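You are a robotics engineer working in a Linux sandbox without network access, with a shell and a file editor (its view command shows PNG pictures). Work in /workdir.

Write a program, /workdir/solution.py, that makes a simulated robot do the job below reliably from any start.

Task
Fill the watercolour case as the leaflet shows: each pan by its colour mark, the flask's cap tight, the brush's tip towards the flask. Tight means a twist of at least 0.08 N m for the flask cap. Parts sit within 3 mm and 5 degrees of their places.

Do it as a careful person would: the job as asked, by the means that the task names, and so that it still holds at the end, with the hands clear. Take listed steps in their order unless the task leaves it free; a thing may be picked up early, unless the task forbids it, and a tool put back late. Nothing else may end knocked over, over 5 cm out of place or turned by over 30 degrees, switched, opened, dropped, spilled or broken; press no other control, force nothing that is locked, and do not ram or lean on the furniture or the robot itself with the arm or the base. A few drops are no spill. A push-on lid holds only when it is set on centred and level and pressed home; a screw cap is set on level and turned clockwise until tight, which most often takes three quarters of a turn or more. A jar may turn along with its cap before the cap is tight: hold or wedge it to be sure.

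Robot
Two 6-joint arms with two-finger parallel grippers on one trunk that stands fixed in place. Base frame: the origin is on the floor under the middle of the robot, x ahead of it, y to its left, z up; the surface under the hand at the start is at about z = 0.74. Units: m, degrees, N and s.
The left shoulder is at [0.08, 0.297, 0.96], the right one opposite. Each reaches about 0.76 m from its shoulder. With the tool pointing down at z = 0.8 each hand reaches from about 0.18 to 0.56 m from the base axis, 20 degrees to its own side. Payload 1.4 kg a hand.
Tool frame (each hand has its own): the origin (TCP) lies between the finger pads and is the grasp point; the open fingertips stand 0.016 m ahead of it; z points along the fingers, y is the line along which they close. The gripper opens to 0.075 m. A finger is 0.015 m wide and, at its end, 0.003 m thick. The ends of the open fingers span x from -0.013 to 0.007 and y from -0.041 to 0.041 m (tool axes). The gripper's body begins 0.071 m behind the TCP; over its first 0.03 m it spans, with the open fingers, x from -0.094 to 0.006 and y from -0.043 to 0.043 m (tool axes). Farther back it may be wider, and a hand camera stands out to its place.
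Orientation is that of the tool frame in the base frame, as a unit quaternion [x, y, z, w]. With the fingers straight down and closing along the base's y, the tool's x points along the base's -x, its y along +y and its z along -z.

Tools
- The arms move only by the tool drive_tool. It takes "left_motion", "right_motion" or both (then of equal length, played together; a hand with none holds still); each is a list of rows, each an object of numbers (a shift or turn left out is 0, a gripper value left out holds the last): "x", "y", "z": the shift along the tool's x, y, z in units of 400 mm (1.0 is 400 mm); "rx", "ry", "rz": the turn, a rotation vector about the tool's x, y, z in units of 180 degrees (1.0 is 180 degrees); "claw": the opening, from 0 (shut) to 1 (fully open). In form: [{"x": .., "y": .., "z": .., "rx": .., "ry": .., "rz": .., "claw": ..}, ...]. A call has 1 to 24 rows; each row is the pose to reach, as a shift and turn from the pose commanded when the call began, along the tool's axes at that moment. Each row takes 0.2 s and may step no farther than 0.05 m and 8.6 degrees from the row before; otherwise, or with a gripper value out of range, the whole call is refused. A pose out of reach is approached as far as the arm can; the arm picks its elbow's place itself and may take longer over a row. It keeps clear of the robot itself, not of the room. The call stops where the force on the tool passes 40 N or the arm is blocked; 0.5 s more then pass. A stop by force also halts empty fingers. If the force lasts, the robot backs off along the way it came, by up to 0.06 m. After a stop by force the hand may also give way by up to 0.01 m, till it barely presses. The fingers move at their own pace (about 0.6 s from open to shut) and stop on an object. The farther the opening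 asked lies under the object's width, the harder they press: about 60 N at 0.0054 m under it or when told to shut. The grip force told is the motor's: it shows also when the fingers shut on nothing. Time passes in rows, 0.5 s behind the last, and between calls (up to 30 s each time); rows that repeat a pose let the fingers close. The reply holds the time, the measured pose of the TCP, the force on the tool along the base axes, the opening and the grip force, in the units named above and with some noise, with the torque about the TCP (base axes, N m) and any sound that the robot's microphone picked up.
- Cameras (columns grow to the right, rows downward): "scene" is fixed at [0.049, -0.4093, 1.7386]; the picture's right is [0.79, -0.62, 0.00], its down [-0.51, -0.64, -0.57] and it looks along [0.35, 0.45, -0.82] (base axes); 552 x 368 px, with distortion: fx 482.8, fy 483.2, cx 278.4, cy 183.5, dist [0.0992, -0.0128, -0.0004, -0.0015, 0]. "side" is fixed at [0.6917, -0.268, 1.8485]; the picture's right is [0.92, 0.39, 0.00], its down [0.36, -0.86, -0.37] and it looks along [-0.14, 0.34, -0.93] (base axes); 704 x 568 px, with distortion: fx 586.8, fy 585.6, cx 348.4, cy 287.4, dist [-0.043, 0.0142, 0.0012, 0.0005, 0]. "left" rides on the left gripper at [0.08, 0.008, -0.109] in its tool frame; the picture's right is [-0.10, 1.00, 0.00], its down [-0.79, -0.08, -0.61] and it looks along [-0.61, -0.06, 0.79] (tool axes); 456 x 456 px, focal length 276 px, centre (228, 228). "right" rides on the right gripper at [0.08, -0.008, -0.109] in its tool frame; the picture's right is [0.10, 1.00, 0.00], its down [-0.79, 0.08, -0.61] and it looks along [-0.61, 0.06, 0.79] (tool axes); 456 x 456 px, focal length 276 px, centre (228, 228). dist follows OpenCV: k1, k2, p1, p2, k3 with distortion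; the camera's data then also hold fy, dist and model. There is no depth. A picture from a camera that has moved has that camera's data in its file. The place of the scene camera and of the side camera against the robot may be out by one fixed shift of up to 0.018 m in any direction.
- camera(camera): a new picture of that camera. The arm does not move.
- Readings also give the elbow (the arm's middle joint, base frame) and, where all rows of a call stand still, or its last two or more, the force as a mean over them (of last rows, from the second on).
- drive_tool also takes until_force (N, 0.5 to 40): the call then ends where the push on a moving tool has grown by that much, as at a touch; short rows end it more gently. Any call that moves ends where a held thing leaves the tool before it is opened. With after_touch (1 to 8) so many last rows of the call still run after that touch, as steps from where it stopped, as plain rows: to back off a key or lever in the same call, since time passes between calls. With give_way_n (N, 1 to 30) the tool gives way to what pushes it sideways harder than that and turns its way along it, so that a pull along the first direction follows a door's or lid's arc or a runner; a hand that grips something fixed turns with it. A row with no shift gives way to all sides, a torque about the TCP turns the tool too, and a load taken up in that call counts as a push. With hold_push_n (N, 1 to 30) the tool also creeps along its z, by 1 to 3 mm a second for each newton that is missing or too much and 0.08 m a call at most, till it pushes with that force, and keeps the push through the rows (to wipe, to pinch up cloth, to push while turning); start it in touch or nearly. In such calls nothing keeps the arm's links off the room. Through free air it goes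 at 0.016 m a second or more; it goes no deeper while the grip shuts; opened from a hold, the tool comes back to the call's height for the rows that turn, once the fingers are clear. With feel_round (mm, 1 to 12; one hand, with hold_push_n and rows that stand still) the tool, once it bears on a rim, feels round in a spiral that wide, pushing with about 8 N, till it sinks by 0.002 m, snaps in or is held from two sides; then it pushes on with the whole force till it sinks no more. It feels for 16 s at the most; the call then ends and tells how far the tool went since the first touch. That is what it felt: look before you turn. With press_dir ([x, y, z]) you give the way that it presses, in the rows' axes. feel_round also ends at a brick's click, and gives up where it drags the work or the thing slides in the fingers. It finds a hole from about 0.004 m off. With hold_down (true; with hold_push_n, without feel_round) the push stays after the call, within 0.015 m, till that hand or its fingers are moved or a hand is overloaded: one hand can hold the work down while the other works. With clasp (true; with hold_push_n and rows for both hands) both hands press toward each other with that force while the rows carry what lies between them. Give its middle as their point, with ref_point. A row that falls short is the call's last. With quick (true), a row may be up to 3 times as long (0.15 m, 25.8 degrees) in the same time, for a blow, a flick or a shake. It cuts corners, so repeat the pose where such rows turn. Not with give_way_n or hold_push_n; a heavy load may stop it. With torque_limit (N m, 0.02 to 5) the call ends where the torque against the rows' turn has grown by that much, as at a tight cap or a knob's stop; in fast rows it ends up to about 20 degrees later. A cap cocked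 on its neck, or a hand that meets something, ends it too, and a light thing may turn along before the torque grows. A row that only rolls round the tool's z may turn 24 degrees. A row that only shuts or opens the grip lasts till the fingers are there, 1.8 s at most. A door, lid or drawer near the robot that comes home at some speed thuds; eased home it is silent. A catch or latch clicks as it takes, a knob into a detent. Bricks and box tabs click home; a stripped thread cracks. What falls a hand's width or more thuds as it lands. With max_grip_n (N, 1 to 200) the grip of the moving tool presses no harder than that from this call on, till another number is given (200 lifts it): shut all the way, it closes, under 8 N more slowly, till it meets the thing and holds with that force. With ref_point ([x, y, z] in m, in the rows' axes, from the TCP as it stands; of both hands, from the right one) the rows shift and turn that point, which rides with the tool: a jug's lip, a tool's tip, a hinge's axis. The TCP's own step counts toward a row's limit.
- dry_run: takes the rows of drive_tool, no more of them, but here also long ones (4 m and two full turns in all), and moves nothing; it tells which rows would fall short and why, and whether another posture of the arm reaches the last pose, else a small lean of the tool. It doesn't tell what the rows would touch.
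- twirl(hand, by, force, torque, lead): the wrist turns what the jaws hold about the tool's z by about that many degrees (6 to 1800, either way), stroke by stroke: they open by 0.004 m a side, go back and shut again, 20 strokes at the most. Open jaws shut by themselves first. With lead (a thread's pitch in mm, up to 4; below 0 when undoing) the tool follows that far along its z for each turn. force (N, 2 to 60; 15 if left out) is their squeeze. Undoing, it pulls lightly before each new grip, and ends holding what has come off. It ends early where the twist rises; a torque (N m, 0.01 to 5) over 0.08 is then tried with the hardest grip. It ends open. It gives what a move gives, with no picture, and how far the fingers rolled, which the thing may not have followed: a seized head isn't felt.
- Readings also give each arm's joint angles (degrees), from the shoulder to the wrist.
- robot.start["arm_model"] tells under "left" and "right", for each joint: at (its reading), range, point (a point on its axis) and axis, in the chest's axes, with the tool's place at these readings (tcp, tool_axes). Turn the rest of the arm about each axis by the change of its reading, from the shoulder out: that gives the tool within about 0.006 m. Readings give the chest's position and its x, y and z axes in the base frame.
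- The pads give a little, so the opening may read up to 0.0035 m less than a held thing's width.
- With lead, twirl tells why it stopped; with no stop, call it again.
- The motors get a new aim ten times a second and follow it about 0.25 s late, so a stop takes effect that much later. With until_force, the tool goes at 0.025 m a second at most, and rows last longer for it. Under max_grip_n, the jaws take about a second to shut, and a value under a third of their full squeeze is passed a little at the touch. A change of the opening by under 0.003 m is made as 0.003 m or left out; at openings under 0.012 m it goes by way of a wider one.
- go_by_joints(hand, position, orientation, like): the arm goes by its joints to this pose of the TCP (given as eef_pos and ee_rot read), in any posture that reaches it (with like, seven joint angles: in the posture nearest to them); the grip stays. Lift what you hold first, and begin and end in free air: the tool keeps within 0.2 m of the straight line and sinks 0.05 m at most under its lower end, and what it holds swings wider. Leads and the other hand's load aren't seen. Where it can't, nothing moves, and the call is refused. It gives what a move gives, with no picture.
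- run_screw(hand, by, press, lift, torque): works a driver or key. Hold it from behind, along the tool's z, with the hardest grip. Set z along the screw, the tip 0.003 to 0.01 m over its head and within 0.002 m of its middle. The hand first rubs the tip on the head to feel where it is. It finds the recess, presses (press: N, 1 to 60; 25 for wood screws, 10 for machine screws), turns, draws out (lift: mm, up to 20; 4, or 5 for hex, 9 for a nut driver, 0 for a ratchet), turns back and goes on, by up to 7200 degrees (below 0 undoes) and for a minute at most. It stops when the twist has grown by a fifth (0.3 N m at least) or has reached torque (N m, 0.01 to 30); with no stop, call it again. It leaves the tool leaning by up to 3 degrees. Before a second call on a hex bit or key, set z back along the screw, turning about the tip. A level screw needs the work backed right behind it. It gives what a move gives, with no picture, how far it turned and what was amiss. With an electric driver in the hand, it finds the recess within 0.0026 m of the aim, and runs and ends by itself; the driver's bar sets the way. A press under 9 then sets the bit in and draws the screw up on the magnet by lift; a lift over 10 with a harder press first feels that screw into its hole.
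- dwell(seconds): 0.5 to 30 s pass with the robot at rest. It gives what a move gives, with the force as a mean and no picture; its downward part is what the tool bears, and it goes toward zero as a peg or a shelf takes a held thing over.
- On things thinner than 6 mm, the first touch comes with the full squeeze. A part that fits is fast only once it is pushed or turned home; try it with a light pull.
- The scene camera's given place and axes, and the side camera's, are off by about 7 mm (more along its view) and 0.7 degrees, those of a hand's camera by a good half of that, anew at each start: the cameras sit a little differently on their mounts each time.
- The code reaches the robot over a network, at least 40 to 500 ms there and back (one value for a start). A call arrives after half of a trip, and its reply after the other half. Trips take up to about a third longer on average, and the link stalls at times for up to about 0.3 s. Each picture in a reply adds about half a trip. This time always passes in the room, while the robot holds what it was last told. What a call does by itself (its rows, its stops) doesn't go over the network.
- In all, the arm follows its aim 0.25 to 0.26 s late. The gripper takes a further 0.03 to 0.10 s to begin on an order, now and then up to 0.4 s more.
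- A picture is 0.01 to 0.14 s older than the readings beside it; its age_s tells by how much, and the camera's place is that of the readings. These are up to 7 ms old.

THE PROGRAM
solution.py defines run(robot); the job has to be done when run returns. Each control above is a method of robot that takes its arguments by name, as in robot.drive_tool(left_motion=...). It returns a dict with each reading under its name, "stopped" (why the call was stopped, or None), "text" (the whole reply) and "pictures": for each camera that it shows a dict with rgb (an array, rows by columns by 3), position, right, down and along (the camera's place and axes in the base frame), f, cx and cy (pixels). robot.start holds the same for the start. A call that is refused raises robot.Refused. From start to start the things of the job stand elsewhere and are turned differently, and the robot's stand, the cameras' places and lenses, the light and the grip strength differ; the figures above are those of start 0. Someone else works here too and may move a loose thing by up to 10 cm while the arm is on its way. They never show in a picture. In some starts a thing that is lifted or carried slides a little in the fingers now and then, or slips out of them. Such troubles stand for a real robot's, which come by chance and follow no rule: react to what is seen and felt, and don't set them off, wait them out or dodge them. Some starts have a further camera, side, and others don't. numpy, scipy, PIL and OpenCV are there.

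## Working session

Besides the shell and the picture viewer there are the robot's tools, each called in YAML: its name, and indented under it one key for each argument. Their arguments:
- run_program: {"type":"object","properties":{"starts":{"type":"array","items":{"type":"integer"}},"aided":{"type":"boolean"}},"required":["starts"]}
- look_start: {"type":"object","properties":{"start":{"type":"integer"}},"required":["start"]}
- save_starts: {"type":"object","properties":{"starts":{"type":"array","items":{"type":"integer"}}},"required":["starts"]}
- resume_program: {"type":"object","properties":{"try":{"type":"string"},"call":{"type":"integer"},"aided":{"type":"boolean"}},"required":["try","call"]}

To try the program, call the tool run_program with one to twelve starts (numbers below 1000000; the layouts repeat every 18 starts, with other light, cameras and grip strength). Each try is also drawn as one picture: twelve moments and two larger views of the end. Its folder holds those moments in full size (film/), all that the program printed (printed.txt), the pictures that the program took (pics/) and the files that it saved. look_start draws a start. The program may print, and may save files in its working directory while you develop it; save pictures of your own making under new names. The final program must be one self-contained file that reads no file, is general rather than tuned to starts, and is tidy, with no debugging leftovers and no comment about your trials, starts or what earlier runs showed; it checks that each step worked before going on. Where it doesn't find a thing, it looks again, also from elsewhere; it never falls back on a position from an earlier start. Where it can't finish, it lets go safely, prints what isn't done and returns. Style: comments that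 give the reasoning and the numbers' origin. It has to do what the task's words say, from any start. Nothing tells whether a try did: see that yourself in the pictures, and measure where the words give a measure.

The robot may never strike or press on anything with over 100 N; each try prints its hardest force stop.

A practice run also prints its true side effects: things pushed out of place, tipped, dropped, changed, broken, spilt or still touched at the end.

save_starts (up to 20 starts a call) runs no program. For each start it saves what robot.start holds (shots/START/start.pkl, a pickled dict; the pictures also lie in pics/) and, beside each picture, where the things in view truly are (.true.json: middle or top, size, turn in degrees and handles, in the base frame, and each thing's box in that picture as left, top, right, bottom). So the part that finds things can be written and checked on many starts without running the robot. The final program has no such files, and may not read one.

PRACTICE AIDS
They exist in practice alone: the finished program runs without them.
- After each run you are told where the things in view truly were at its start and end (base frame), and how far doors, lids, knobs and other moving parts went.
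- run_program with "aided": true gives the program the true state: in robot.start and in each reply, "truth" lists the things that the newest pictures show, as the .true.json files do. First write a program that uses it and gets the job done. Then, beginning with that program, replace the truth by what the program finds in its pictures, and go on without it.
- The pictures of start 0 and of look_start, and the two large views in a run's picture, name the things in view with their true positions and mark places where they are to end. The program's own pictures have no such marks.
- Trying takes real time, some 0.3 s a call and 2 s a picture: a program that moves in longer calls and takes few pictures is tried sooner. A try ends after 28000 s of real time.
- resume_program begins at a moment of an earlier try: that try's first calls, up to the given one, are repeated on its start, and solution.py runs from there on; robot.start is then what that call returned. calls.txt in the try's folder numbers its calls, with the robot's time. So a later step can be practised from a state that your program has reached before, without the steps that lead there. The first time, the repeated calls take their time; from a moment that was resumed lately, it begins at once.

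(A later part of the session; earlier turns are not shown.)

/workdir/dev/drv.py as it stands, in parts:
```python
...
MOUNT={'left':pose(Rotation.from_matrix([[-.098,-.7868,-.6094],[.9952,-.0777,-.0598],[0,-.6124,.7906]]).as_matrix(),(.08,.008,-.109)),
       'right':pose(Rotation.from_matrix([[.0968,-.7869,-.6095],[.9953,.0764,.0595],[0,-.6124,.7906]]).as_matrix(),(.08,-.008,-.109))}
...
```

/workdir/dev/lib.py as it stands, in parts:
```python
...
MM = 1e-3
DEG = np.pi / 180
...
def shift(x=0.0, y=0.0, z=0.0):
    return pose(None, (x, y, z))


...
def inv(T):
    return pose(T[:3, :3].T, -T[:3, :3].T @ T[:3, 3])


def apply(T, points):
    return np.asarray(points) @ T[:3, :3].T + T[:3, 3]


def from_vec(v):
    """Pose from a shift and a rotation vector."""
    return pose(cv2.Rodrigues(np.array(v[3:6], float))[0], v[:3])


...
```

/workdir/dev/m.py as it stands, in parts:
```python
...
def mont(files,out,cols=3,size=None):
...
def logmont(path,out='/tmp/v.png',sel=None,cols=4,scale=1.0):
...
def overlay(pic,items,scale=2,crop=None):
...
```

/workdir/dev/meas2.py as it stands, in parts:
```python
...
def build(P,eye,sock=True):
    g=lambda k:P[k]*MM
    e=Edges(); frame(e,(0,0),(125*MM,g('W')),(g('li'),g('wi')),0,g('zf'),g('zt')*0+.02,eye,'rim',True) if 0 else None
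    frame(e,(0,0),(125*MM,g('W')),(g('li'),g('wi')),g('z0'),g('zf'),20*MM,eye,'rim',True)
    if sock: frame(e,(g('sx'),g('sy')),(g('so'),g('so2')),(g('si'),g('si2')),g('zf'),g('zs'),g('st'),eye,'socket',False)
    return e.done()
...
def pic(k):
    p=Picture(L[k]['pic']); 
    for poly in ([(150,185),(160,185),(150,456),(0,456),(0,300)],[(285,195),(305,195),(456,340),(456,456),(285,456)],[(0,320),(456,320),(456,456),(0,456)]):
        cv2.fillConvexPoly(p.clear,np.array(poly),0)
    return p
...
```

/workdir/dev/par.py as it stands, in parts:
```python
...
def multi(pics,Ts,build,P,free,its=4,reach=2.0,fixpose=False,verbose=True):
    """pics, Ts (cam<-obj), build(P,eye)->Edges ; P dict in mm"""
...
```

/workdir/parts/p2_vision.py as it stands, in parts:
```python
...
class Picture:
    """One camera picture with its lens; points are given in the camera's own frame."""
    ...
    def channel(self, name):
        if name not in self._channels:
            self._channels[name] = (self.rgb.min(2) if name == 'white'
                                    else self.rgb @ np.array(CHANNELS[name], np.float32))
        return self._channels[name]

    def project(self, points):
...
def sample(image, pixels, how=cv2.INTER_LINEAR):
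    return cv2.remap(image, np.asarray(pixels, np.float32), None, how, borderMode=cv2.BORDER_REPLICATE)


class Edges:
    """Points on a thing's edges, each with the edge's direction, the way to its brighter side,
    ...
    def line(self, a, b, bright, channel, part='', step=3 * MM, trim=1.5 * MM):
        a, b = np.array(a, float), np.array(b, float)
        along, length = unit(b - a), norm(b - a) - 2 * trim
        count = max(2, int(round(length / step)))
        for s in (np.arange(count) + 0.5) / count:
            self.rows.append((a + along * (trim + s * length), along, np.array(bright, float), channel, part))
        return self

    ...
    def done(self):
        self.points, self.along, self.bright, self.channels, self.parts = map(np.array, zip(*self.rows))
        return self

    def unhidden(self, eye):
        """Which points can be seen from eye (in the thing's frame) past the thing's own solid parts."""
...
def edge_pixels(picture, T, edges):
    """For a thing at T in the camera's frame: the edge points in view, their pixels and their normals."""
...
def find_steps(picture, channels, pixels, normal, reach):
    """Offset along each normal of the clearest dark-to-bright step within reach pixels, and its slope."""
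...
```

View /tmp/v.png

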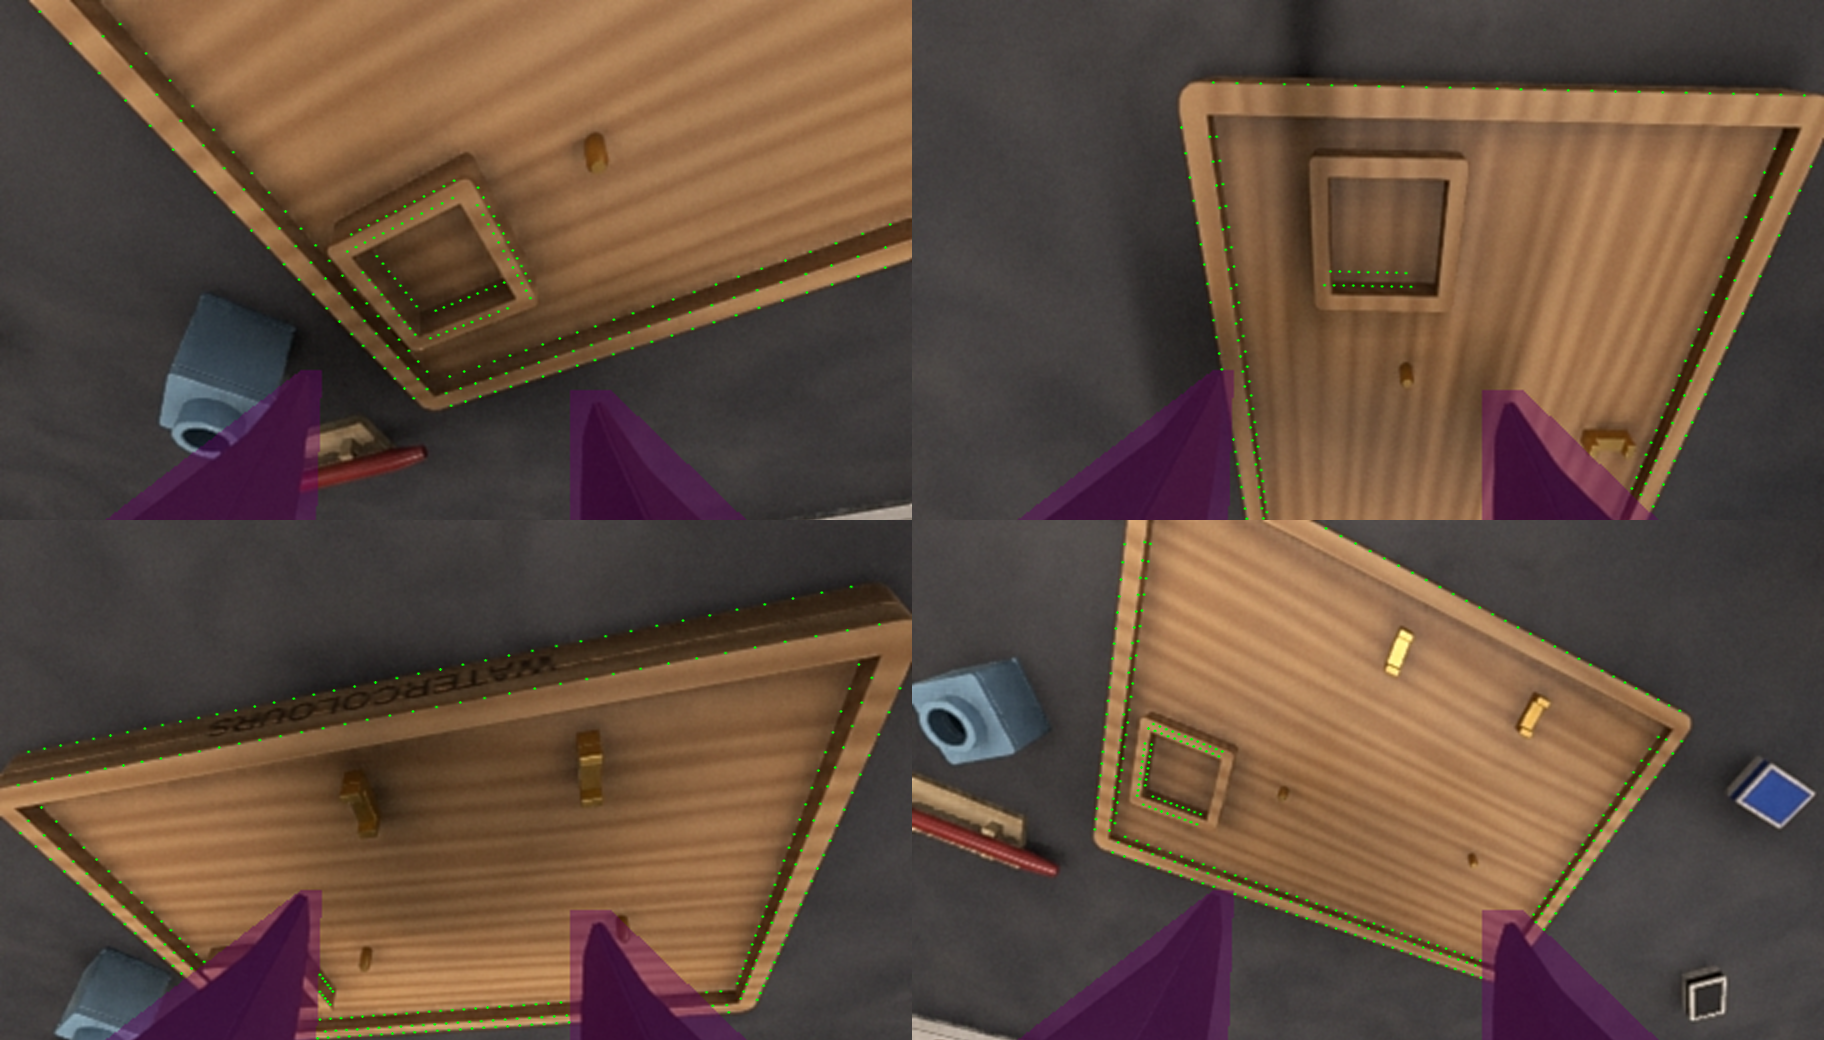

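```bash
cd /workdir/dev; cat > t2.py <<'E'
from meas2 import *
P,Ts=pickle.load(open('/tmp/case.pkl','rb'))
eye=inv(Ts[9])[:3,3]; e=build(P,eye,False); u=e.unhidden(eye); print(eye)
for z in np.unique(e.points[:,2].round(4)):
    s=(abs(e.points[:,2]-z)<1e-4)&(e.points[:,1]<-.08); print(z,s.sum(),u[s].sum())
print(e.boxes)
E
python t2.py
```

```text
[-0.05 -0.16  0.15]
0.0027 39 39
0.0125 0 0
0.02 39 39
[(array([0.12, 0.  , 0.02]), array([0.  , 0.09, 0.  ])), (array([-0.12,  0.  ,  0.02]), array([0.  , 0.09, 0.  ])), (array([0.  , 0.08, 0.02]), array([0.12, 0.  , 0.  ])), (array([ 0.  , -0.08,  0.02]), array([0.12, 0.  , 0.  ]))]
```

```bash
cd /workdir/dev; cat >> par.py <<'E'
def rect(p,T,c,half,S=8,gain=1.3,axes=(0,1),tick=5):
    """rectified view on plane through c (mm) spanned by axes"""
    u,v=np.meshgrid(np.arange(-half[0]*S,half[0]*S)/S,-np.arange(-half[1]*S,half[1]*S)/S)
    X=np.zeros(u.shape+(3,))+c; X[...,axes[0]]+=u; X[...,axes[1]]+=v
    o=np.clip(sample(p.rgb,p.project(apply(T,X*MM)),cv2.INTER_CUBIC)*gain,0,255).astype(np.uint8)[...,::-1].copy()
    for x in range(-400,400,tick):
        a=int((x-c[axes[0]]+half[0])*S); b=int((c[axes[1]]+half[1]-x)*S)
        cv2.line(o,(a,0),(a,6),(0,255,255)); cv2.line(o,(0,b),(6,b),(0,255,255))
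        if x%(2*tick)==0: cv2.putText(o,str(x),(a-8,17),0,.35,(0,255,255)); cv2.putText(o,str(x),(8,b+4),0,.35,(0,255,255))
    return o
E
cat > t2.py <<'E'
from meas2 import *
P,Ts=pickle.load(open('/tmp/case.pkl','rb'))
pics=[pic(k) for k in range(14)]
ims=[rect(pics[k],Ts[k],(70,28,z),(45,30),4) for z in (12.5,24) for k in (3,4,6,7)]
ims+=[rect(pics[k],Ts[k],(-45,-22,z),(45,45),4)[60:300] if 0 else rect(pics[k],Ts[k],(-35,-58,z),(45,30),4) for z in (12.5,24) for k in (8,10,12,13)]
m.mont(ims,'/tmp/v.png',4)
E
python t2.py
```

```text
(no output)
```

View /tmp/v.png

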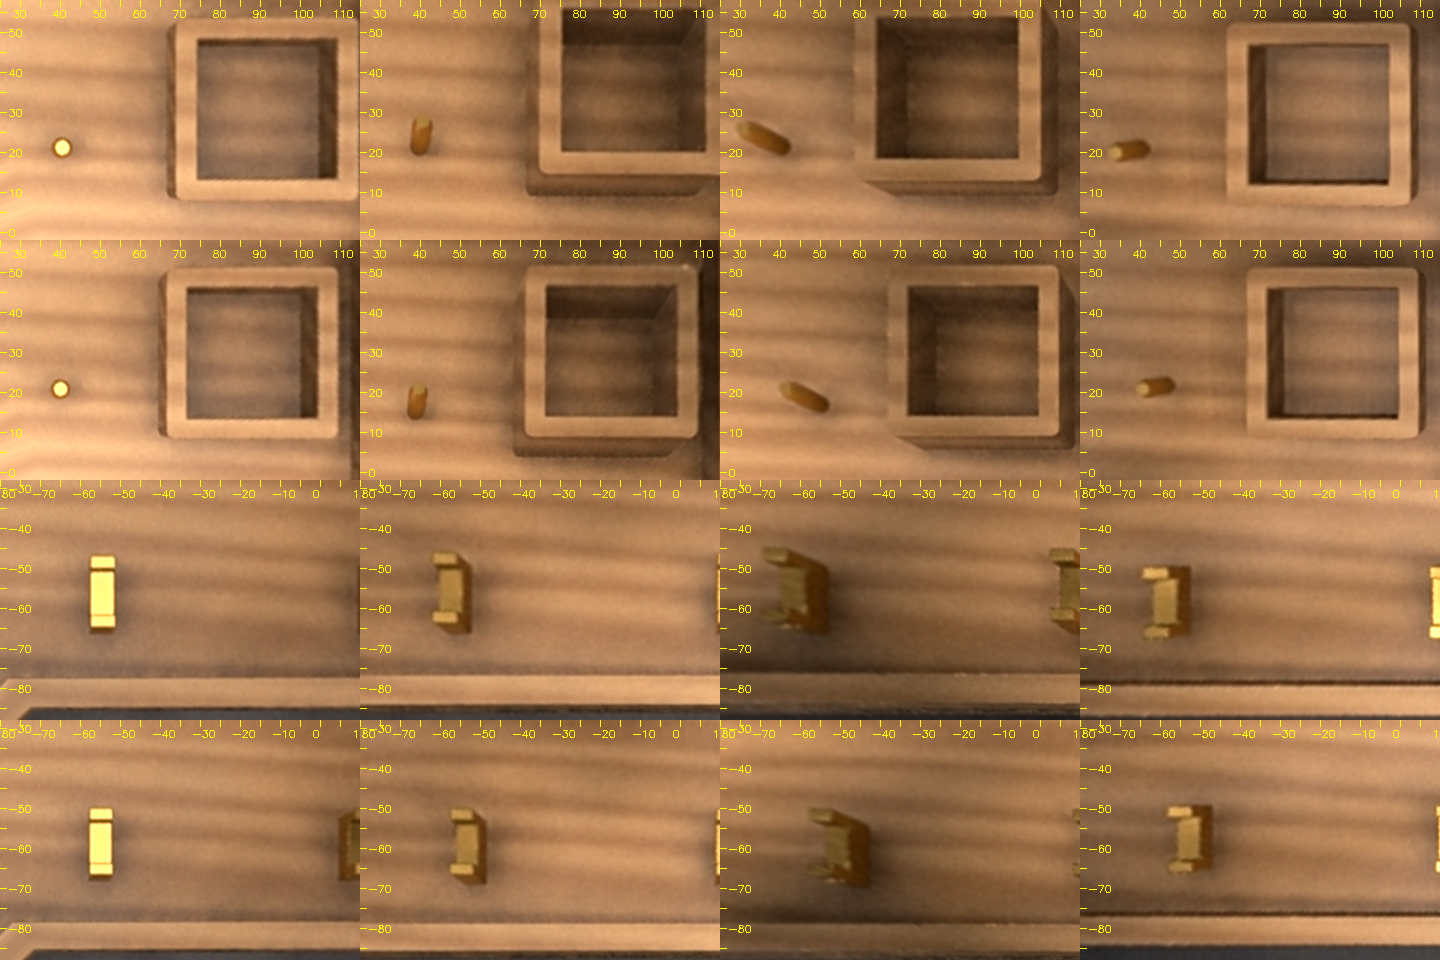

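```bash
cd /workdir/dev; cat > t2.py <<'E'
from meas2 import *
P,Ts=pickle.load(open('/tmp/case.pkl','rb'))
pics=[pic(k) for k in range(14)]
P.update(sx=88,sy=30,so=21.5,so2=21.5,si=16.5,si2=16.5,zs=12.5,st=24)
P,Ts=multi(pics,Ts,build,P,['W','li','wi','z0','zf','sx','sy','so','so2','si','si2','zs','st'],6,2)
pickle.dump((P,Ts),open('/tmp/case2.pkl','wb'))
ims=[rect(pics[k],Ts[k],(x,-58,20),(16,12),10,1.5,(1,2),2) for x,k in ((-58,12),(-52,13),(18,13),(18,12))]
ims+=[rect(pics[k],Ts[k],(x,y,20),(16,12),10,1.5,ax,2) for x,y,k,ax in ((40,21,5,(0,2)),(40,21,6,(1,2)),(-66,17,12,(1,2)),(-66,17,11,(0,2)))]
m.mont(ims,'/tmp/v.png',4)
m.logmont('../runs/003_start12/explore1.pkl','/tmp/w.png',sel=[8,9,14,15],cols=4,scale=0.8)
E
python t2.py
```

```text
{'W': '85.03±0.03', 'li': '117.90±0.02', 'wi': '77.89±0.03', 'z0': '2.74±0.06', 'zf': '12.53±0.02', 'sx': '87.98±0.02', 'sy': '30.02±1.22', 'so': '21.50±0.03', 'so2': '21.47±1.23', 'si': '16.48±0.04', 'si2': '16.50±1.23', 'zs': '12.62±0.07', 'st': '23.85±0.05'} rms 0.10075774965266218
```

View /tmp/v.png

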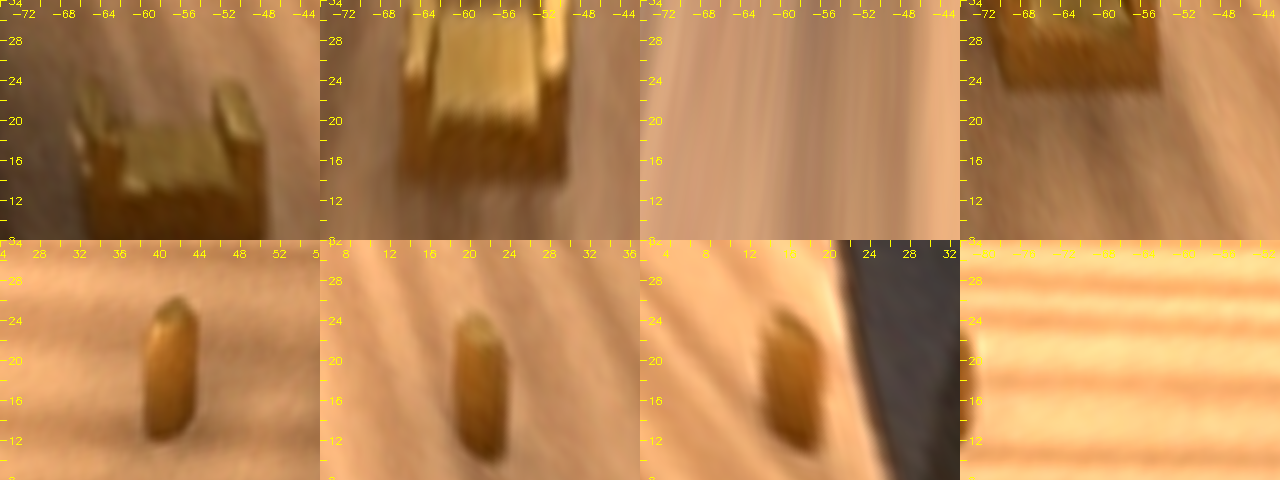

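View /tmp/w.png

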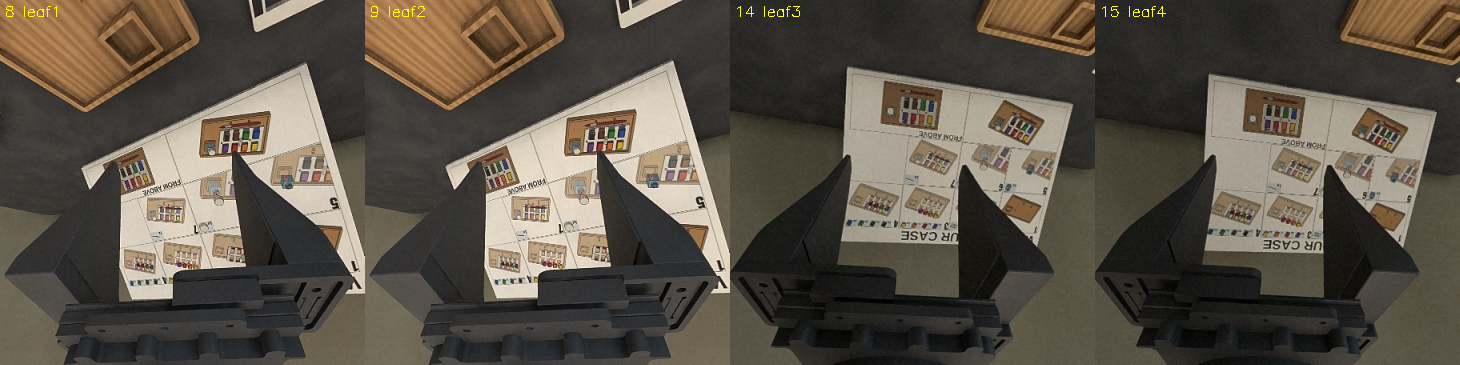

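```bash
cd /workdir/dev; cat > t3.py <<'E'
from par import *
L=pickle.load(open('../runs/003_start12/explore1.pkl','rb'))
ims=[]
for k,box in ((15,(170,100,280,180)),(12,(185,270,295,350))):
    im=L[k][2]['pictures']['right']['rgb'][box[1]:box[3],box[0]:box[2],::-1]
    ims.append(cv2.resize(np.clip(im*1.5,0,255).astype(np.uint8),None,fx=7,fy=7,interpolation=cv2.INTER_CUBIC))
m.mont(ims,'/tmp/v.png',2)
E
python t3.py
```

```text
(no output)
```

View /tmp/v.png

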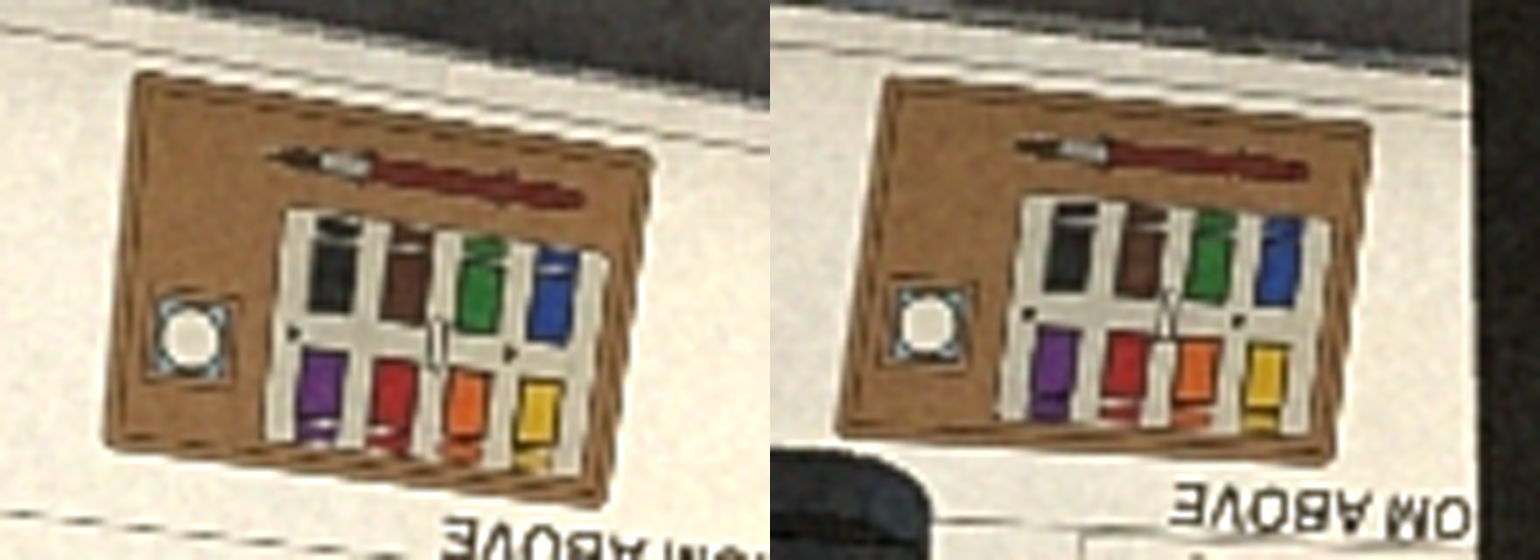

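```bash
cd /workdir/dev; python -c "
from par import *
O=np.float32([[125.7,-85.7],[-125.7,-85.7],[-125.7,85.7],[125.7,85.7]])
for c,p in (([[133,68],[657,151],[607,511],[102,447]],[[587,201],[368,165],[322,160],[265,153],[370,165],[507,187],[293,333],[511,354],[190,335]]),
 ([[885,75],[1373,122],[1334,467],[835,436]],[[1310,171],[1108,152],[1062,149],[1013,145],[1106,152],[1238,165],[1028,314],[1238,321],[930,325]])):
    H=cv2.getPerspectiveTransform(np.float32(c),O); print(cv2.perspectiveTransform(np.float32([p]),H)[0].T)
m.lm('../runs/012_start8/log.pkl',sel=list(range(19,30)),cols=4,scale=1.5,crop=(90,30,370,220),gain=1.4)
"
```

```text
[[-94.72  12.67  34.6   61.58  11.73 -54.97  39.95 -67.08  88.74]
 [-58.31 -59.4  -58.5  -57.74 -59.54 -59.1   21.26  16.99  28.66]]
[[-95.27  10.18  33.54  58.24  11.19 -57.26  39.86 -66.89  87.27]
 [-58.39 -58.69 -58.12 -57.9  -58.6  -58.12  22.32  18.08  30.95]]
```

View /tmp/v.png

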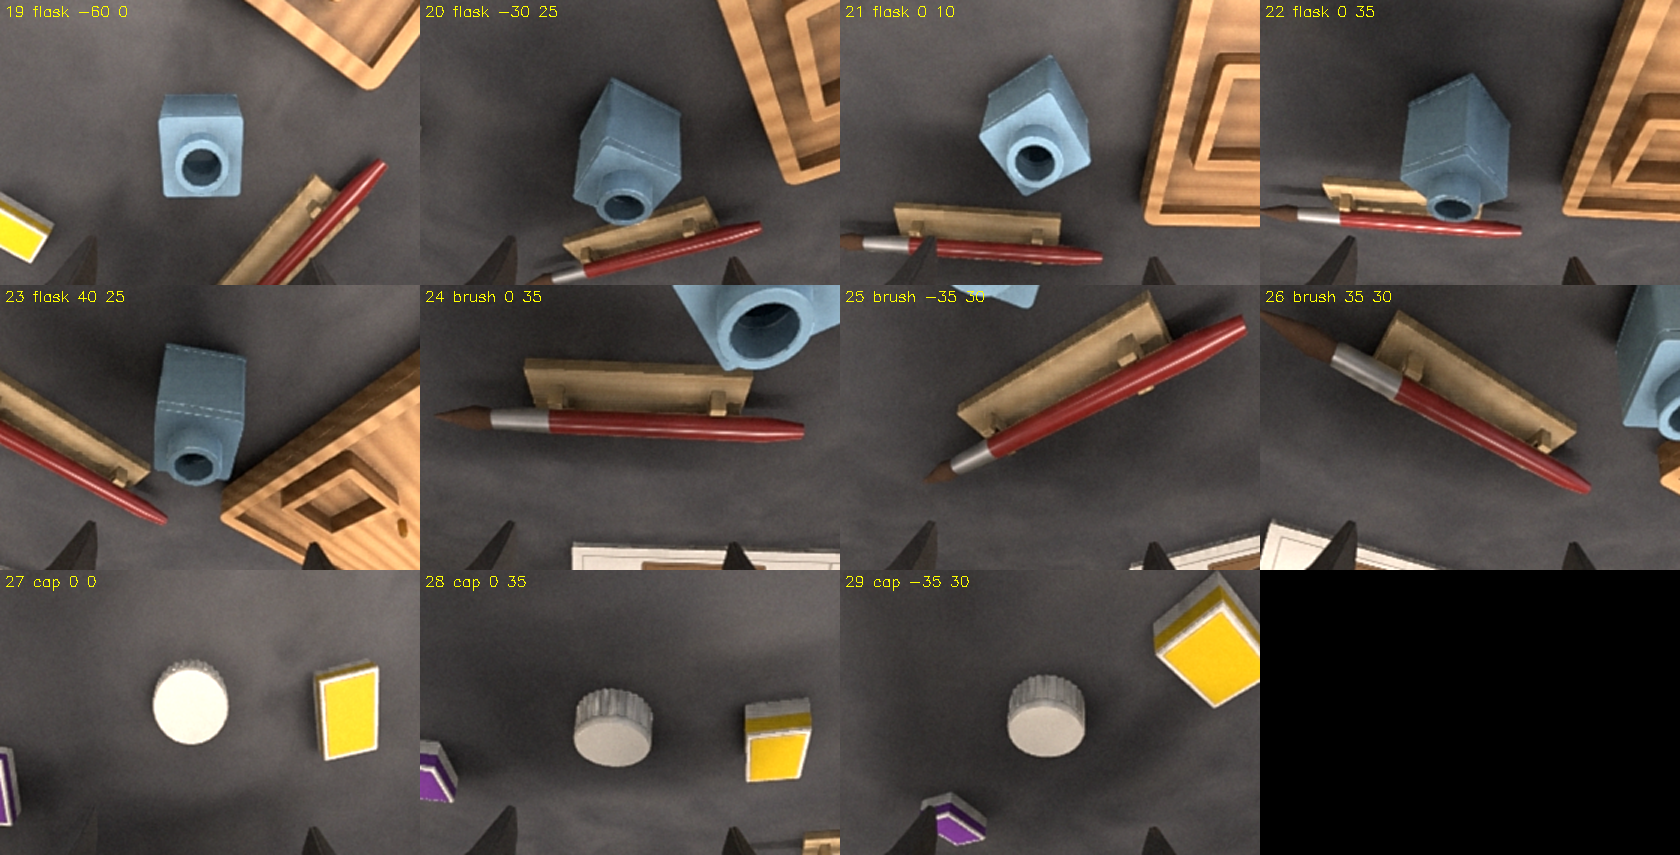

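```bash
cd /workdir/dev; python -c "
from par import *
L=pickle.load(open('../runs/012_start8/log.pkl','rb'))
print([L[k]['r']['right_finger_gap'] for k in range(14,19)]); p=L[14]['pic']; print({k:v for k,v in p.items() if k!='rgb'}); print(L[14]['r']['text'])
ims=[]
for k in (14,16,18):
    im=(255*(L[k]['pic']['rgb'][160:,:,::-1]/255)**.5).astype(np.uint8); im=cv2.resize(im,None,fx=1.4,fy=1.4,interpolation=cv2.INTER_CUBIC)
    for x in range(0,456,50): cv2.line(im,(int((x+.5)*1.4),0),(int((x+.5)*1.4),8),(0,0,255)); cv2.putText(im,str(x),(int(x*1.4)-8,20),0,.35,(0,0,255))
    for y in range(200,456,50): cv2.line(im,(0,int((y-159.5)*1.4)),(8,int((y-159.5)*1.4)),(0,0,255)); cv2.putText(im,str(y),(10,int((y-159.5)*1.4)+3),0,.35,(0,0,255))
    ims.append(im)
m.mont(ims,'/tmp/v.png',3)
"
```

```text
[0.075, 0.0529, 0.03, 0.0109, 0.0]
{'position': array([ 0.39, -0.13,  0.93]), 'right': array([-0.18,  0.98,  0.02]), 'down': array([0.87, 0.15, 0.48]), 'along': array([ 0.47,  0.1 , -0.88]), 'f': 276.2, 'cx': 228.0, 'cy': 228.0, 'age_s': 0.034}
t: 50.7
left_eef_pos: [0.3218, 0.0878, 0.9587]
left_ee_rot: [0.0, 1.0, 0.006, -0.001]
left_ft_force: [-0.5, 0.1, -0.4]
left_mean force: [-0.09, 0.39, 0.06]
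left_moment: [-0.01, -0.02, 0.02]
left_finger_gap: 0.075
left_finger_force: 0.1
left_joint angles: [35.0, 22.8, 0.0, 82.0, 75.7, 90.5, 34.9]
left_elbow: [0.16, 0.23, 1.2031]
right_eef_pos: [0.4493, -0.1212, 0.8142]
right_ee_rot: [-0.039, 0.996, -0.003, -0.081]
right_ft_force: [-4.6, -1.5, 0.2]
right_mean force: [-4.69, -1.72, 0.26]
right_moment: [0.01, -0.02, 0.0]
right_finger_gap: 0.075
right_finger_force: 0.0
right_joint angles: [21.9, 63.7, 0.0, 47.5, 77.7, 87.3, 17.1]
right_elbow: [0.2979, -0.204, 1.0769]
right joints allow a turn about the tool's z of: [100.0, -140.0]
chest position: [0.0, 0.0002, 0.9599]
chest axes: [[1.0, 0.0, 0.0], [0.0, 1.0, 0.0], [0.0, 0.0, 1.0]]
```

View /tmp/v.png

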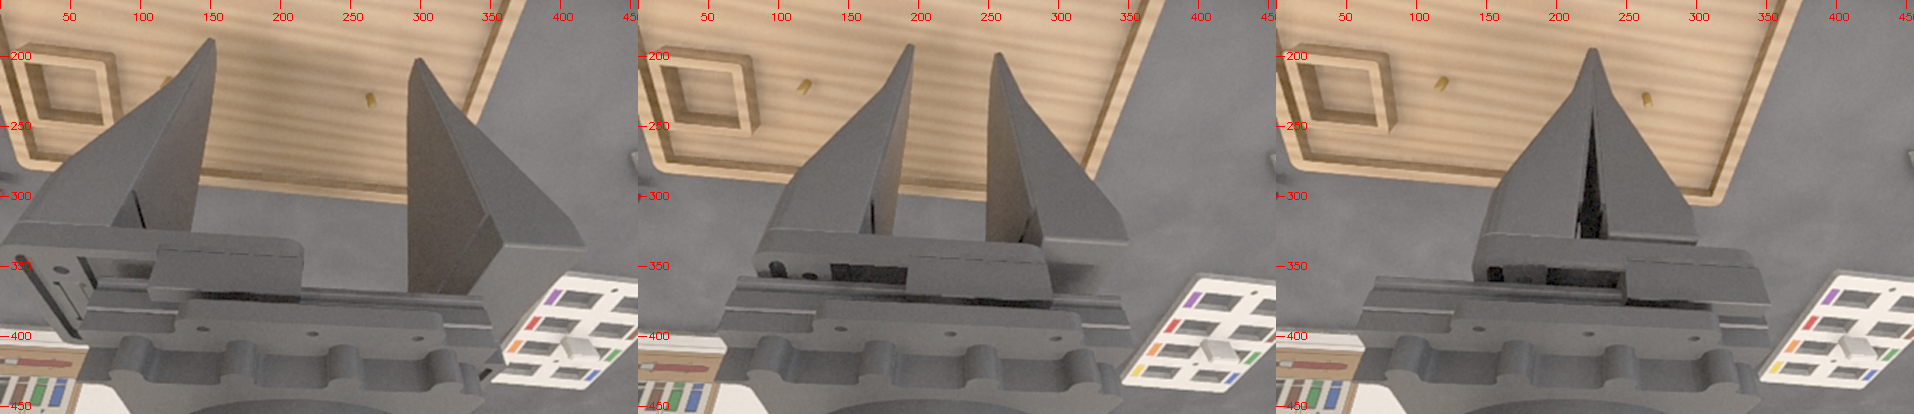

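```bash
cd /workdir/dev; cat > t4.py <<'E'
from par import *
from drv import MOUNT
L=pickle.load(open('../runs/012_start8/log.pkl','rb'))
M=MOUNT['right']
pics=[Picture(L[k]['pic']) for k in range(14,19)]; gaps=np.array([L[k]['r']['right_finger_gap'] for k in range(14,19)])
bg=np.max([p.channel('red') for p in pics],0)
def prof(p,phi,s):
    d=np.stack([np.sin(phi)+0*s,s,np.cos(phi)+0*s],-1)@M[:3,:3]
    px=p.project(d); return sample(p.channel('red'),px[None],cv2.INTER_CUBIC)[0],sample(bg,px[None])[0]
s=np.arange(-.75,.75,.0005)
for phi in np.r_[np.arange(30,32.1,.25),np.arange(33,50,1.5)]*-DEG:
    E=[]
    for p in pics[:4]:
        v,b=prof(p,phi,s); dark=(v<np.maximum(.5*(b+50),0))&(b>100)
        d=np.diff(dark.astype(int)); a=s[1:][d==1]; c=s[1:][d==-1]
        if len(a)==len(c) and len(a)>=2:
            k=np.sort(np.argsort(a-c)[:2]); E.append([a[k[0]],c[k[0]],a[k[1]],c[k[1]]])
        else: E.append([np.nan]*4)
    E=np.array(E); out=[]
    for j,sg in enumerate((-1,-1,1,1)):
        ok=np.isfinite(E[:,j])
        if ok.sum()<3: out.append('-'); continue
        A=np.c_[sg*gaps[:4]/2,np.ones(4)][ok]; x,res=np.linalg.lstsq(A,E[ok,j],rcond=None)[:2]
        rho=1/x[0]; y0=x[1]*rho+M[1,3]
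        out.append(f'({(M[0,3]+rho*np.sin(phi))*1e3:6.1f},{y0*1e3:6.1f},{(M[2,3]+rho*np.cos(phi))*1e3:6.1f}) {np.sqrt(res[0])*276:3.1f}')
    print(round(phi/DEG,2),*out)
E
python t4.py
```

```text
-30.0 - - - -
-30.25 - - - -
-30.5 - - - -
-30.75 - - - -
-31.0 - - - -
-31.25 - - - -
-31.5 - - - -
-31.75 - - - -
-32.0 (   6.1,  -5.5,   9.2) 0.3 (   1.7,  -1.4,  16.3) 0.1 (   1.6,  -1.4,  16.5) 0.0 (   4.6,   2.6,  11.6) 0.2
-33.0 (  -7.2,  -4.8,  25.3) 28.6 ( -21.8,   1.3,  47.8) 32.7 (  -1.8,  -1.4,  17.0) 0.2 (   4.6,   3.4,   7.1) 0.1
-34.5 (   6.0,  -7.4,  -1.4) 0.3 (  -5.7,  -1.6,  15.7) 0.4 (  -6.6,  -1.4,  17.0) 0.2 (   4.6,   4.5,   0.7) 0.2
-36.0 (   5.7,  -8.5,  -6.8) 0.1 (  -9.1,  -1.8,  13.6) 0.3 (  -9.2,  -1.4,  13.8) 0.2 (   4.4,   5.5,  -5.0) 0.3
-37.5 (   4.5,  -9.9, -10.7) 1.2 ( -12.2,  -1.9,  11.1) 0.3 ( -12.0,  -1.4,  10.9) 0.0 (   4.1,   7.0, -10.0) 0.1
-39.0 (   6.5, -11.7, -18.3) 0.3 ( -14.7,  -2.0,   7.9) 0.7 ( -14.7,  -1.5,   7.9) 0.1 (   0.4,  10.3, -10.7) 2.3
-40.5 (   6.6, -13.6, -23.1) 0.2 ( -17.7,  -2.0,   5.4) 0.1 ( -17.9,  -1.4,   5.6) 0.3 ( -12.2,  17.6,  -1.1) 8.0
-42.0 (   6.9, -15.3, -27.8) 0.3 ( -20.0,  -2.1,   2.0) 0.1 ( -20.3,  -1.4,   2.4) 0.2 ( -26.6,  26.1,   9.4) 14.5
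-43.5 - - - -
-45.0 (   6.6, -18.8, -35.6) 0.4 ( -98.8, -20.9,  69.8) 9.6 ( -25.5,  -1.2,  -3.5) 0.1 (-107.2,  66.4,  78.2) 13.1
-46.5 (   6.5, -20.4, -39.3) 0.2 (-138.9, -30.4,  98.8) 9.9 ( -28.3,  -0.9,  -6.3) 0.3 (-205.0, 115.5, 161.5) 14.4
-48.0 (   6.6, -21.8, -42.9) 0.3 ( -71.7, -12.4,  27.6) 10.2 ( -30.5,  -0.9,  -9.5) 0.3 (-364.0, 189.9, 290.8) 9.8
-49.5 ( 122.6,   8.2,-145.4) 65.5 ( 121.6,   2.5,-144.5) 107.0 ( -12.5,   9.0, -30.0) 48.1 (-267.7, 155.3, 188.0) 12.8
```

```bash
cd /workdir/dev; cat > t5.py <<'E'
from par import *
from drv import MOUNT
L=pickle.load(open('../runs/012_start8/log.pkl','rb'))
M=MOUNT['right']
pics=[Picture(L[k]['pic']) for k in range(14,19)]; gaps=np.array([L[k]['r']['right_finger_gap'] for k in range(14,19)])
bg=np.max([p.channel('red') for p in pics],0)
from scipy.optimize import least_squares
Z=[13.5,9,-1,-11,-19,-30]; X=[4.5,5.5,6,6,6.2,6.4]
def build(v,gap):
    e=Edges()
    for s in (-1,1):
        P=[np.array([x*MM,s*(gap/2+t*MM),z*MM]) for x,t,z in zip(X,v[:6],Z)]
        for a,b in zip(P,P[1:]): e.line(a,b,(0,s,0),'red','outer',step=1.5*MM,trim=0)
        if gap>.008: e.line((-6*MM,s*(gap/2+v[6]*MM),15.8*MM),(-25.5*MM,s*(gap/2+v[7]*MM),-4.1*MM),(0,-s,0),'red','inner',step=1.5*MM,trim=0)
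        e.line((2*MM,s*(gap/2+.6*MM),v[8]*MM),(2*MM,s*(gap/2+1.6*MM),v[8]*MM),(1,0,1),'red','tip',trim=0)
    return e.done()
v=np.r_[2.6,4,5.9,8.2,10.4,14.5,0,0,16.]; T0=inv(M)@shift(0,-1.5*MM,.6*MM); x=np.r_[v,np.zeros(6)]
for it in range(5):
    obs=[]
    for p,g in zip(pics,gaps):
        e=build(x[:9],g); T=T0@from_vec(x[9:]*1e-3); idx,px,n=edge_pixels(p,T,e); off,sl=find_steps(p,e.channels[idx],px,n,2)
        ok=(sl>15)&(sample(bg,(px+3*n)[None])[0]>110); obs.append((idx[ok],(px+off[:,None]*n)[ok],n[ok]))
    def res(x):
        T=T0@from_vec(x[9:]*1e-3)
        return np.concatenate([((p.project(apply(T,build(x[:9],g).points[i]))-u)*n).sum(1) for p,g,(i,u,n) in zip(pics,gaps,obs)]+[x[9:]*[3,.01,3,.01,.1,.01]])
    s=least_squares(res,x,loss='soft_l1',f_scale=.2); x=s.x
print(x,np.std(s.fun),len(s.fun))
m.mont([m.overlay(p,[(lambda eye:build(x[:9],g),T0@from_vec(x[9:]*1e-3),(0,255,0))],4,(110,175,350,265)) for p,g in list(zip(pics,gaps))[::2][:2]],'/tmp/v.png',2)
E
python t5.py
```

```text
[  3.81   3.98   5.41   7.11  10.04  14.51  -0.01   0.51 130.08   0.12  -0.16  -0.59  -3.02   1.24   8.87] 0.6748411301814631 459
```

View /tmp/v.png

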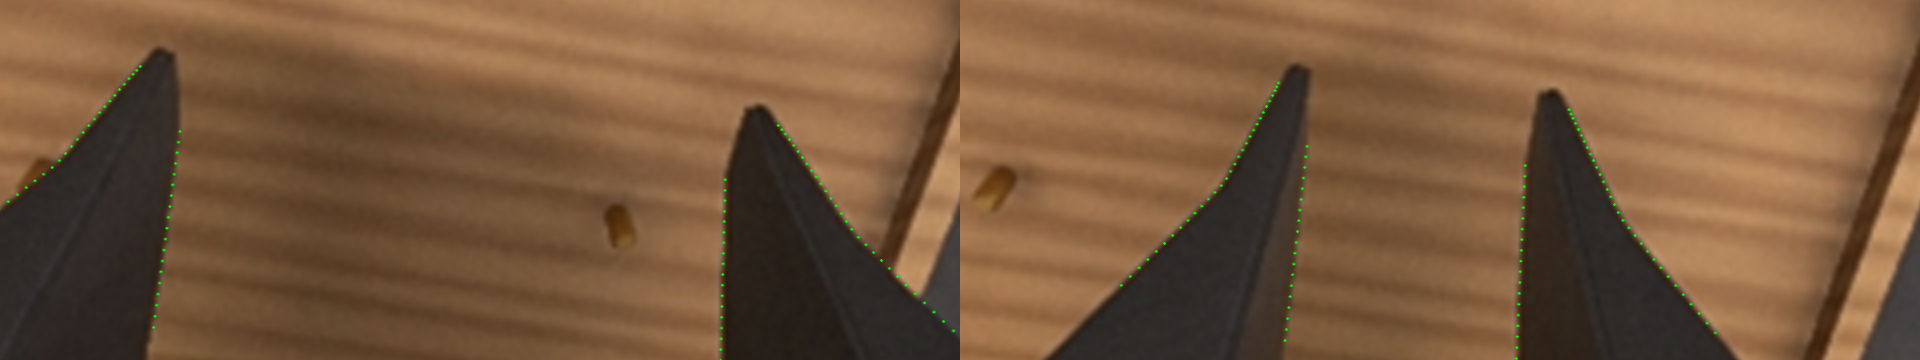

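```bash
cd /workdir/dev; sed -i "s/'outer',step=1.5\*MM/'outer',step=norm(a-b)\/5/; s/'inner',step=1.5\*MM/'inner',step=2.3*MM/" t5.py; python t5.py
```

```text
[  3.61   3.75   5.22   6.89   9.68  14.23   0.02   0.5  357.11   0.31  -0.15  -0.16  -3.27   2.94   9.24] 0.711974847455674 365
```

```bash
cd /workdir/dev; sed -i "s/\[0\]>110)/[0]>85)\&(px[:,1]<262)/; s/(sl>15)/(sl>10)/; s/+\[x\[9:\]\*/+[(x[:9]-v)*.05,x[9:]*/; s/^print(x,/print(np.median(abs(s.fun)),x,/" t5.py; python t5.py
```

```text
0.18540568709967564 [ 3.6   3.75  5.21  6.89  9.67 14.24  0.04  0.48 20.64  0.3  -0.15 -0.12 -3.22  3.3   9.57] 0.6576850024563999 370
```

View /tmp/v.png

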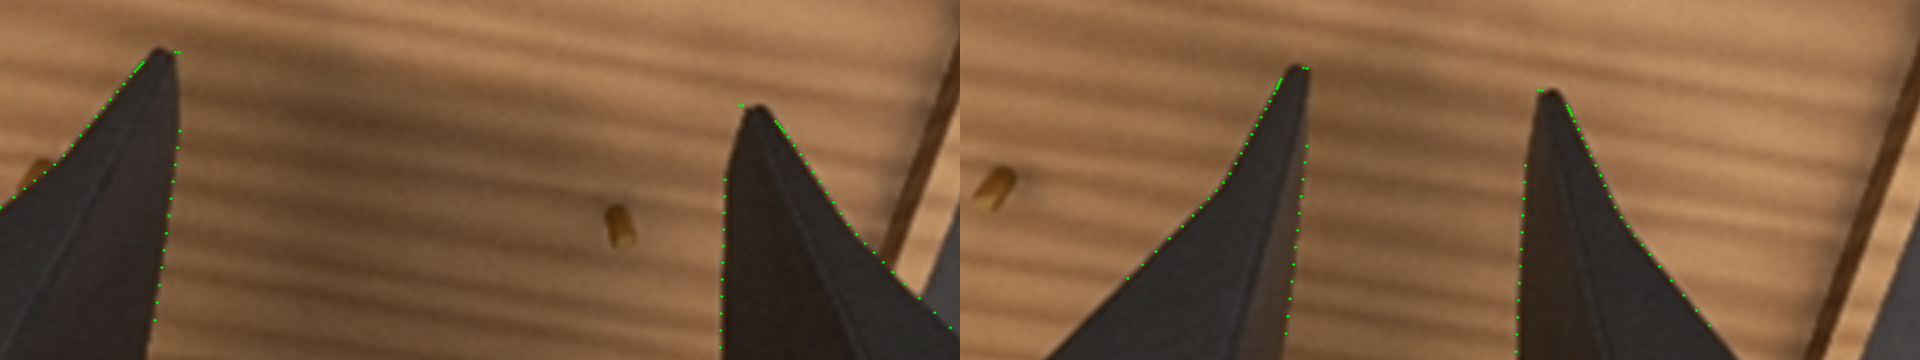

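```bash
cd /workdir/dev; sed -i "s/^Z=.*/Z=[12.5,-1,-12,-19,-26,-33]; X=[6]*6/; s/e.line((2\*MM,s\*(gap\/2+.6\*MM),v\[8\]\*MM),(2\*MM/e.line((5.5*MM,s*(gap\/2+.6*MM),v[8]*MM),(5.5*MM/; s/v=np.r_\[2.6,4,5.9,8.2,10.4,14.5/v=np.r_[2.6,5.2,7,9.7,12.6,15.5/" t5.py; cat >> t5.py <<'E'
r=s.fun[:-15]; k=0
for g,(i,u,n) in zip(gaps,obs):
    pa=build(x[:9],g).parts[i]; rr=r[k:k+len(i)]; k+=len(i); print(g,{q:(int((pa==q).sum()),round(float(rr[pa==q].mean()),2),round(float(rr[pa==q].std()),2)) for q in set(pa)})
E
python t5.py
```

```text
0.15094301793790682 [ 3.1   5.37  7.33 10.11 13.03 15.9   0.06  0.49 15.78  0.05 -0.14 -0.28 -2.53 -3.11  9.62] 0.6919761576570667 363
0.075 {np.str_('tip'): (4, 0.13, 0.21), np.str_('inner'): (22, 0.1, 0.19), np.str_('outer'): (40, 0.14, 0.11)}
0.0529 {np.str_('tip'): (4, 0.13, 0.24), np.str_('inner'): (23, 0.1, 0.16), np.str_('outer'): (47, -0.02, 0.07)}
0.03 {np.str_('tip'): (4, -0.03, 0.25), np.str_('inner'): (23, -0.13, 0.18), np.str_('outer'): (49, -0.11, 0.06)}
0.0109 {np.str_('tip'): (4, 0.11, 0.16), np.str_('inner'): (24, -0.07, 0.22), np.str_('outer'): (50, -0.36, 0.07)}
0.0 {np.str_('tip'): (4, -0.3, 0.11), np.str_('outer'): (50, 1.86, 0.15)}
```

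```bash
cd /workdir/dev; sed -i "s/range(14,19)/range(14,18)/g" t5.py; python t5.py | head -1; cat id2.py id3.py
```

```text
0.07980361237123162 [ 3.38  5.7   7.73 10.62 13.53 16.42  0.11  0.56 16.25 -0.41 -0.1  -0.21 -1.64 -0.62 10.72] 0.175943649480044 308
from lib import *
import pickle
np.set_printoptions(linewidth=200,suppress=True,precision=2)
h='left'
M0=pose(Rotation.from_matrix(np.array([[-.098,-.7868,-.6094],[.9952,-.0777,-.0598],[0,-.6124,.7906]])).as_matrix(),[.08,.008,-.109])
def rd(r,h): return pose(Rotation.from_quat(r[h+'_ee_rot']).as_matrix(),r[h+'_eef_pos'])
def grav(q):
    F=joint_frames(h,q); pts=[(F[1][:3,3]+F[2][:3,3])/2,(F[2][:3,3]+F[3][:3,3])/2,F[4][:3,3],apply(F[5],[0,0,-.06])]
    m=[1.4,1.0,.5,.9]; t=np.zeros(6)
    for j,k in enumerate((2,1,1,1,0,2)):
        for b,(p,mm) in enumerate(zip(pts,m)):
            if j<=(1,2,3,5)[b]: t[j]+=F[j][:3,k]@np.cross(p-F[j][:3,3],[0,0,-9.81*mm])
    return t
for st in(1,5):
    D=pickle.load(open(f'/tmp/id{st}.pkl','rb'))
    # tool pose from camera data
    X=np.array([inv(rd(e['r'],h))@e['given'] for e in D]); Xm=pose(Rotation.from_matrix(X[:,:3,:3]).mean().as_matrix(),X[:,:3,3].mean(0))
    print('given mount vs nominal',to_vec(inv(M0)@Xm)*np.r_[[1e3]*3,[57.3]*3],'scatter',np.std([to_vec(inv(Xm)@x) for x in X],0)*np.r_[[1e3]*3,[57.3]*3])
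    for e in D:
        e['q']=joints_for(h,e['given']@inv(Xm)); e['qc']=joints_for(h,e['cmd']); e['g']=grav(e['q'])
    for i,e in enumerate(D): e['s']=np.sign(e['qc']-D[i-1]['qc']) if i else np.zeros(6)
    far=[e for e in D if e['tag']=='far'][1:]
    def res(x,E,use):
        out=[]
        W=E[0]['W']@flat(x[0],x[1],0,x[2])
        for e in E:
            q=e['q']+x[3:9]*use[0]+x[15:21]*e['g']*use[1]+x[21:27]*e['s']*use[2]
            C=forward(h,q)@Xm@from_vec(x[9:15])
            d=to_vec(inv(W)@C@e['T']); out.append(d*np.r_[[1e3]*3,[150]*3])
        return np.r_[np.ravel(out),x*np.r_[[30]*3,[3]*6,[30]*3,[10]*3,[3]*12]]
    for use in((0,0,0),(1,0,0),(1,1,0),(1,1,1)):
        s=least_squares(res,np.zeros(27),args=(far,use)); r=s.fun[:-27].reshape(-1,6)
        print(use,'rms mm',r[:,:3].std(0),'deg',r[:,3:].std(0)/150*57.3)
        x=s.x;print('   obj',x[:2]*1e3,x[2]/DEG,'off',x[3:9]/DEG,'mount',x[9:12]*1e3,x[12:15]/DEG,'comp',x[15:21]/DEG,'back',x[21:27]/DEG)
    print('q-qc far'); print(np.array([(e['q']-e['qc'])/DEG*e['s'] for e in far]).T)
    print('mean',np.mean([(e['q']-e['qc'])/DEG for e in far],0))
    for j in range(6):
        E=[e for e in D if e['tag']==f'j{j}']; e0=D[2]
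        W=e0['W']@flat(x[0],x[1],0,x[2]); Mx=Xm@from_vec(x[9:15])
        qt=lambda e:joints_for(h,W@inv(e['T'])@inv(Mx))
        if st==1 or j in(1,3):
          print(j,'cmd ',np.array([(e['qc']-e0['qc'])[j]/DEG for e in E]))
          print('  read',np.array([(e['q']-e0['qc'])[j]/DEG for e in E]))
          print('  true',np.array([(qt(e)-qt(e0)+e0['q']-e0['qc'])[j]/DEG for e in E]))
from drv import *
h='left'
for st in(1,5):
    D=pickle.load(open(f'/tmp/id{st}.pkl','rb')); e0=D[2]; q0=joints_for(h,e0['cmd']); print('pose',q0/DEG)
    for j in (1,2,3):
        E=[e for e in D if e['tag']==f'j{j}']
        print(j,'cmd ',np.array([(joints_for(h,e['cmd'])-q0)[j]/DEG for e in E]))
        for k,c in((1,1),(2,3),(3,4)): print('   rd',k,np.array([e['r'][h+'_joint angles'][c]-q0[k]/DEG for e in E]).round(1))
        print('   z cmd',np.array([(e['cmd'][2,3]-e0['cmd'][2,3])*1e3 for e in E]).round(1))
        print('   z rd ',np.array([(e['r'][h+'_eef_pos'][2]-e0['cmd'][2,3])*1e3 for e in E]).round(1))
```

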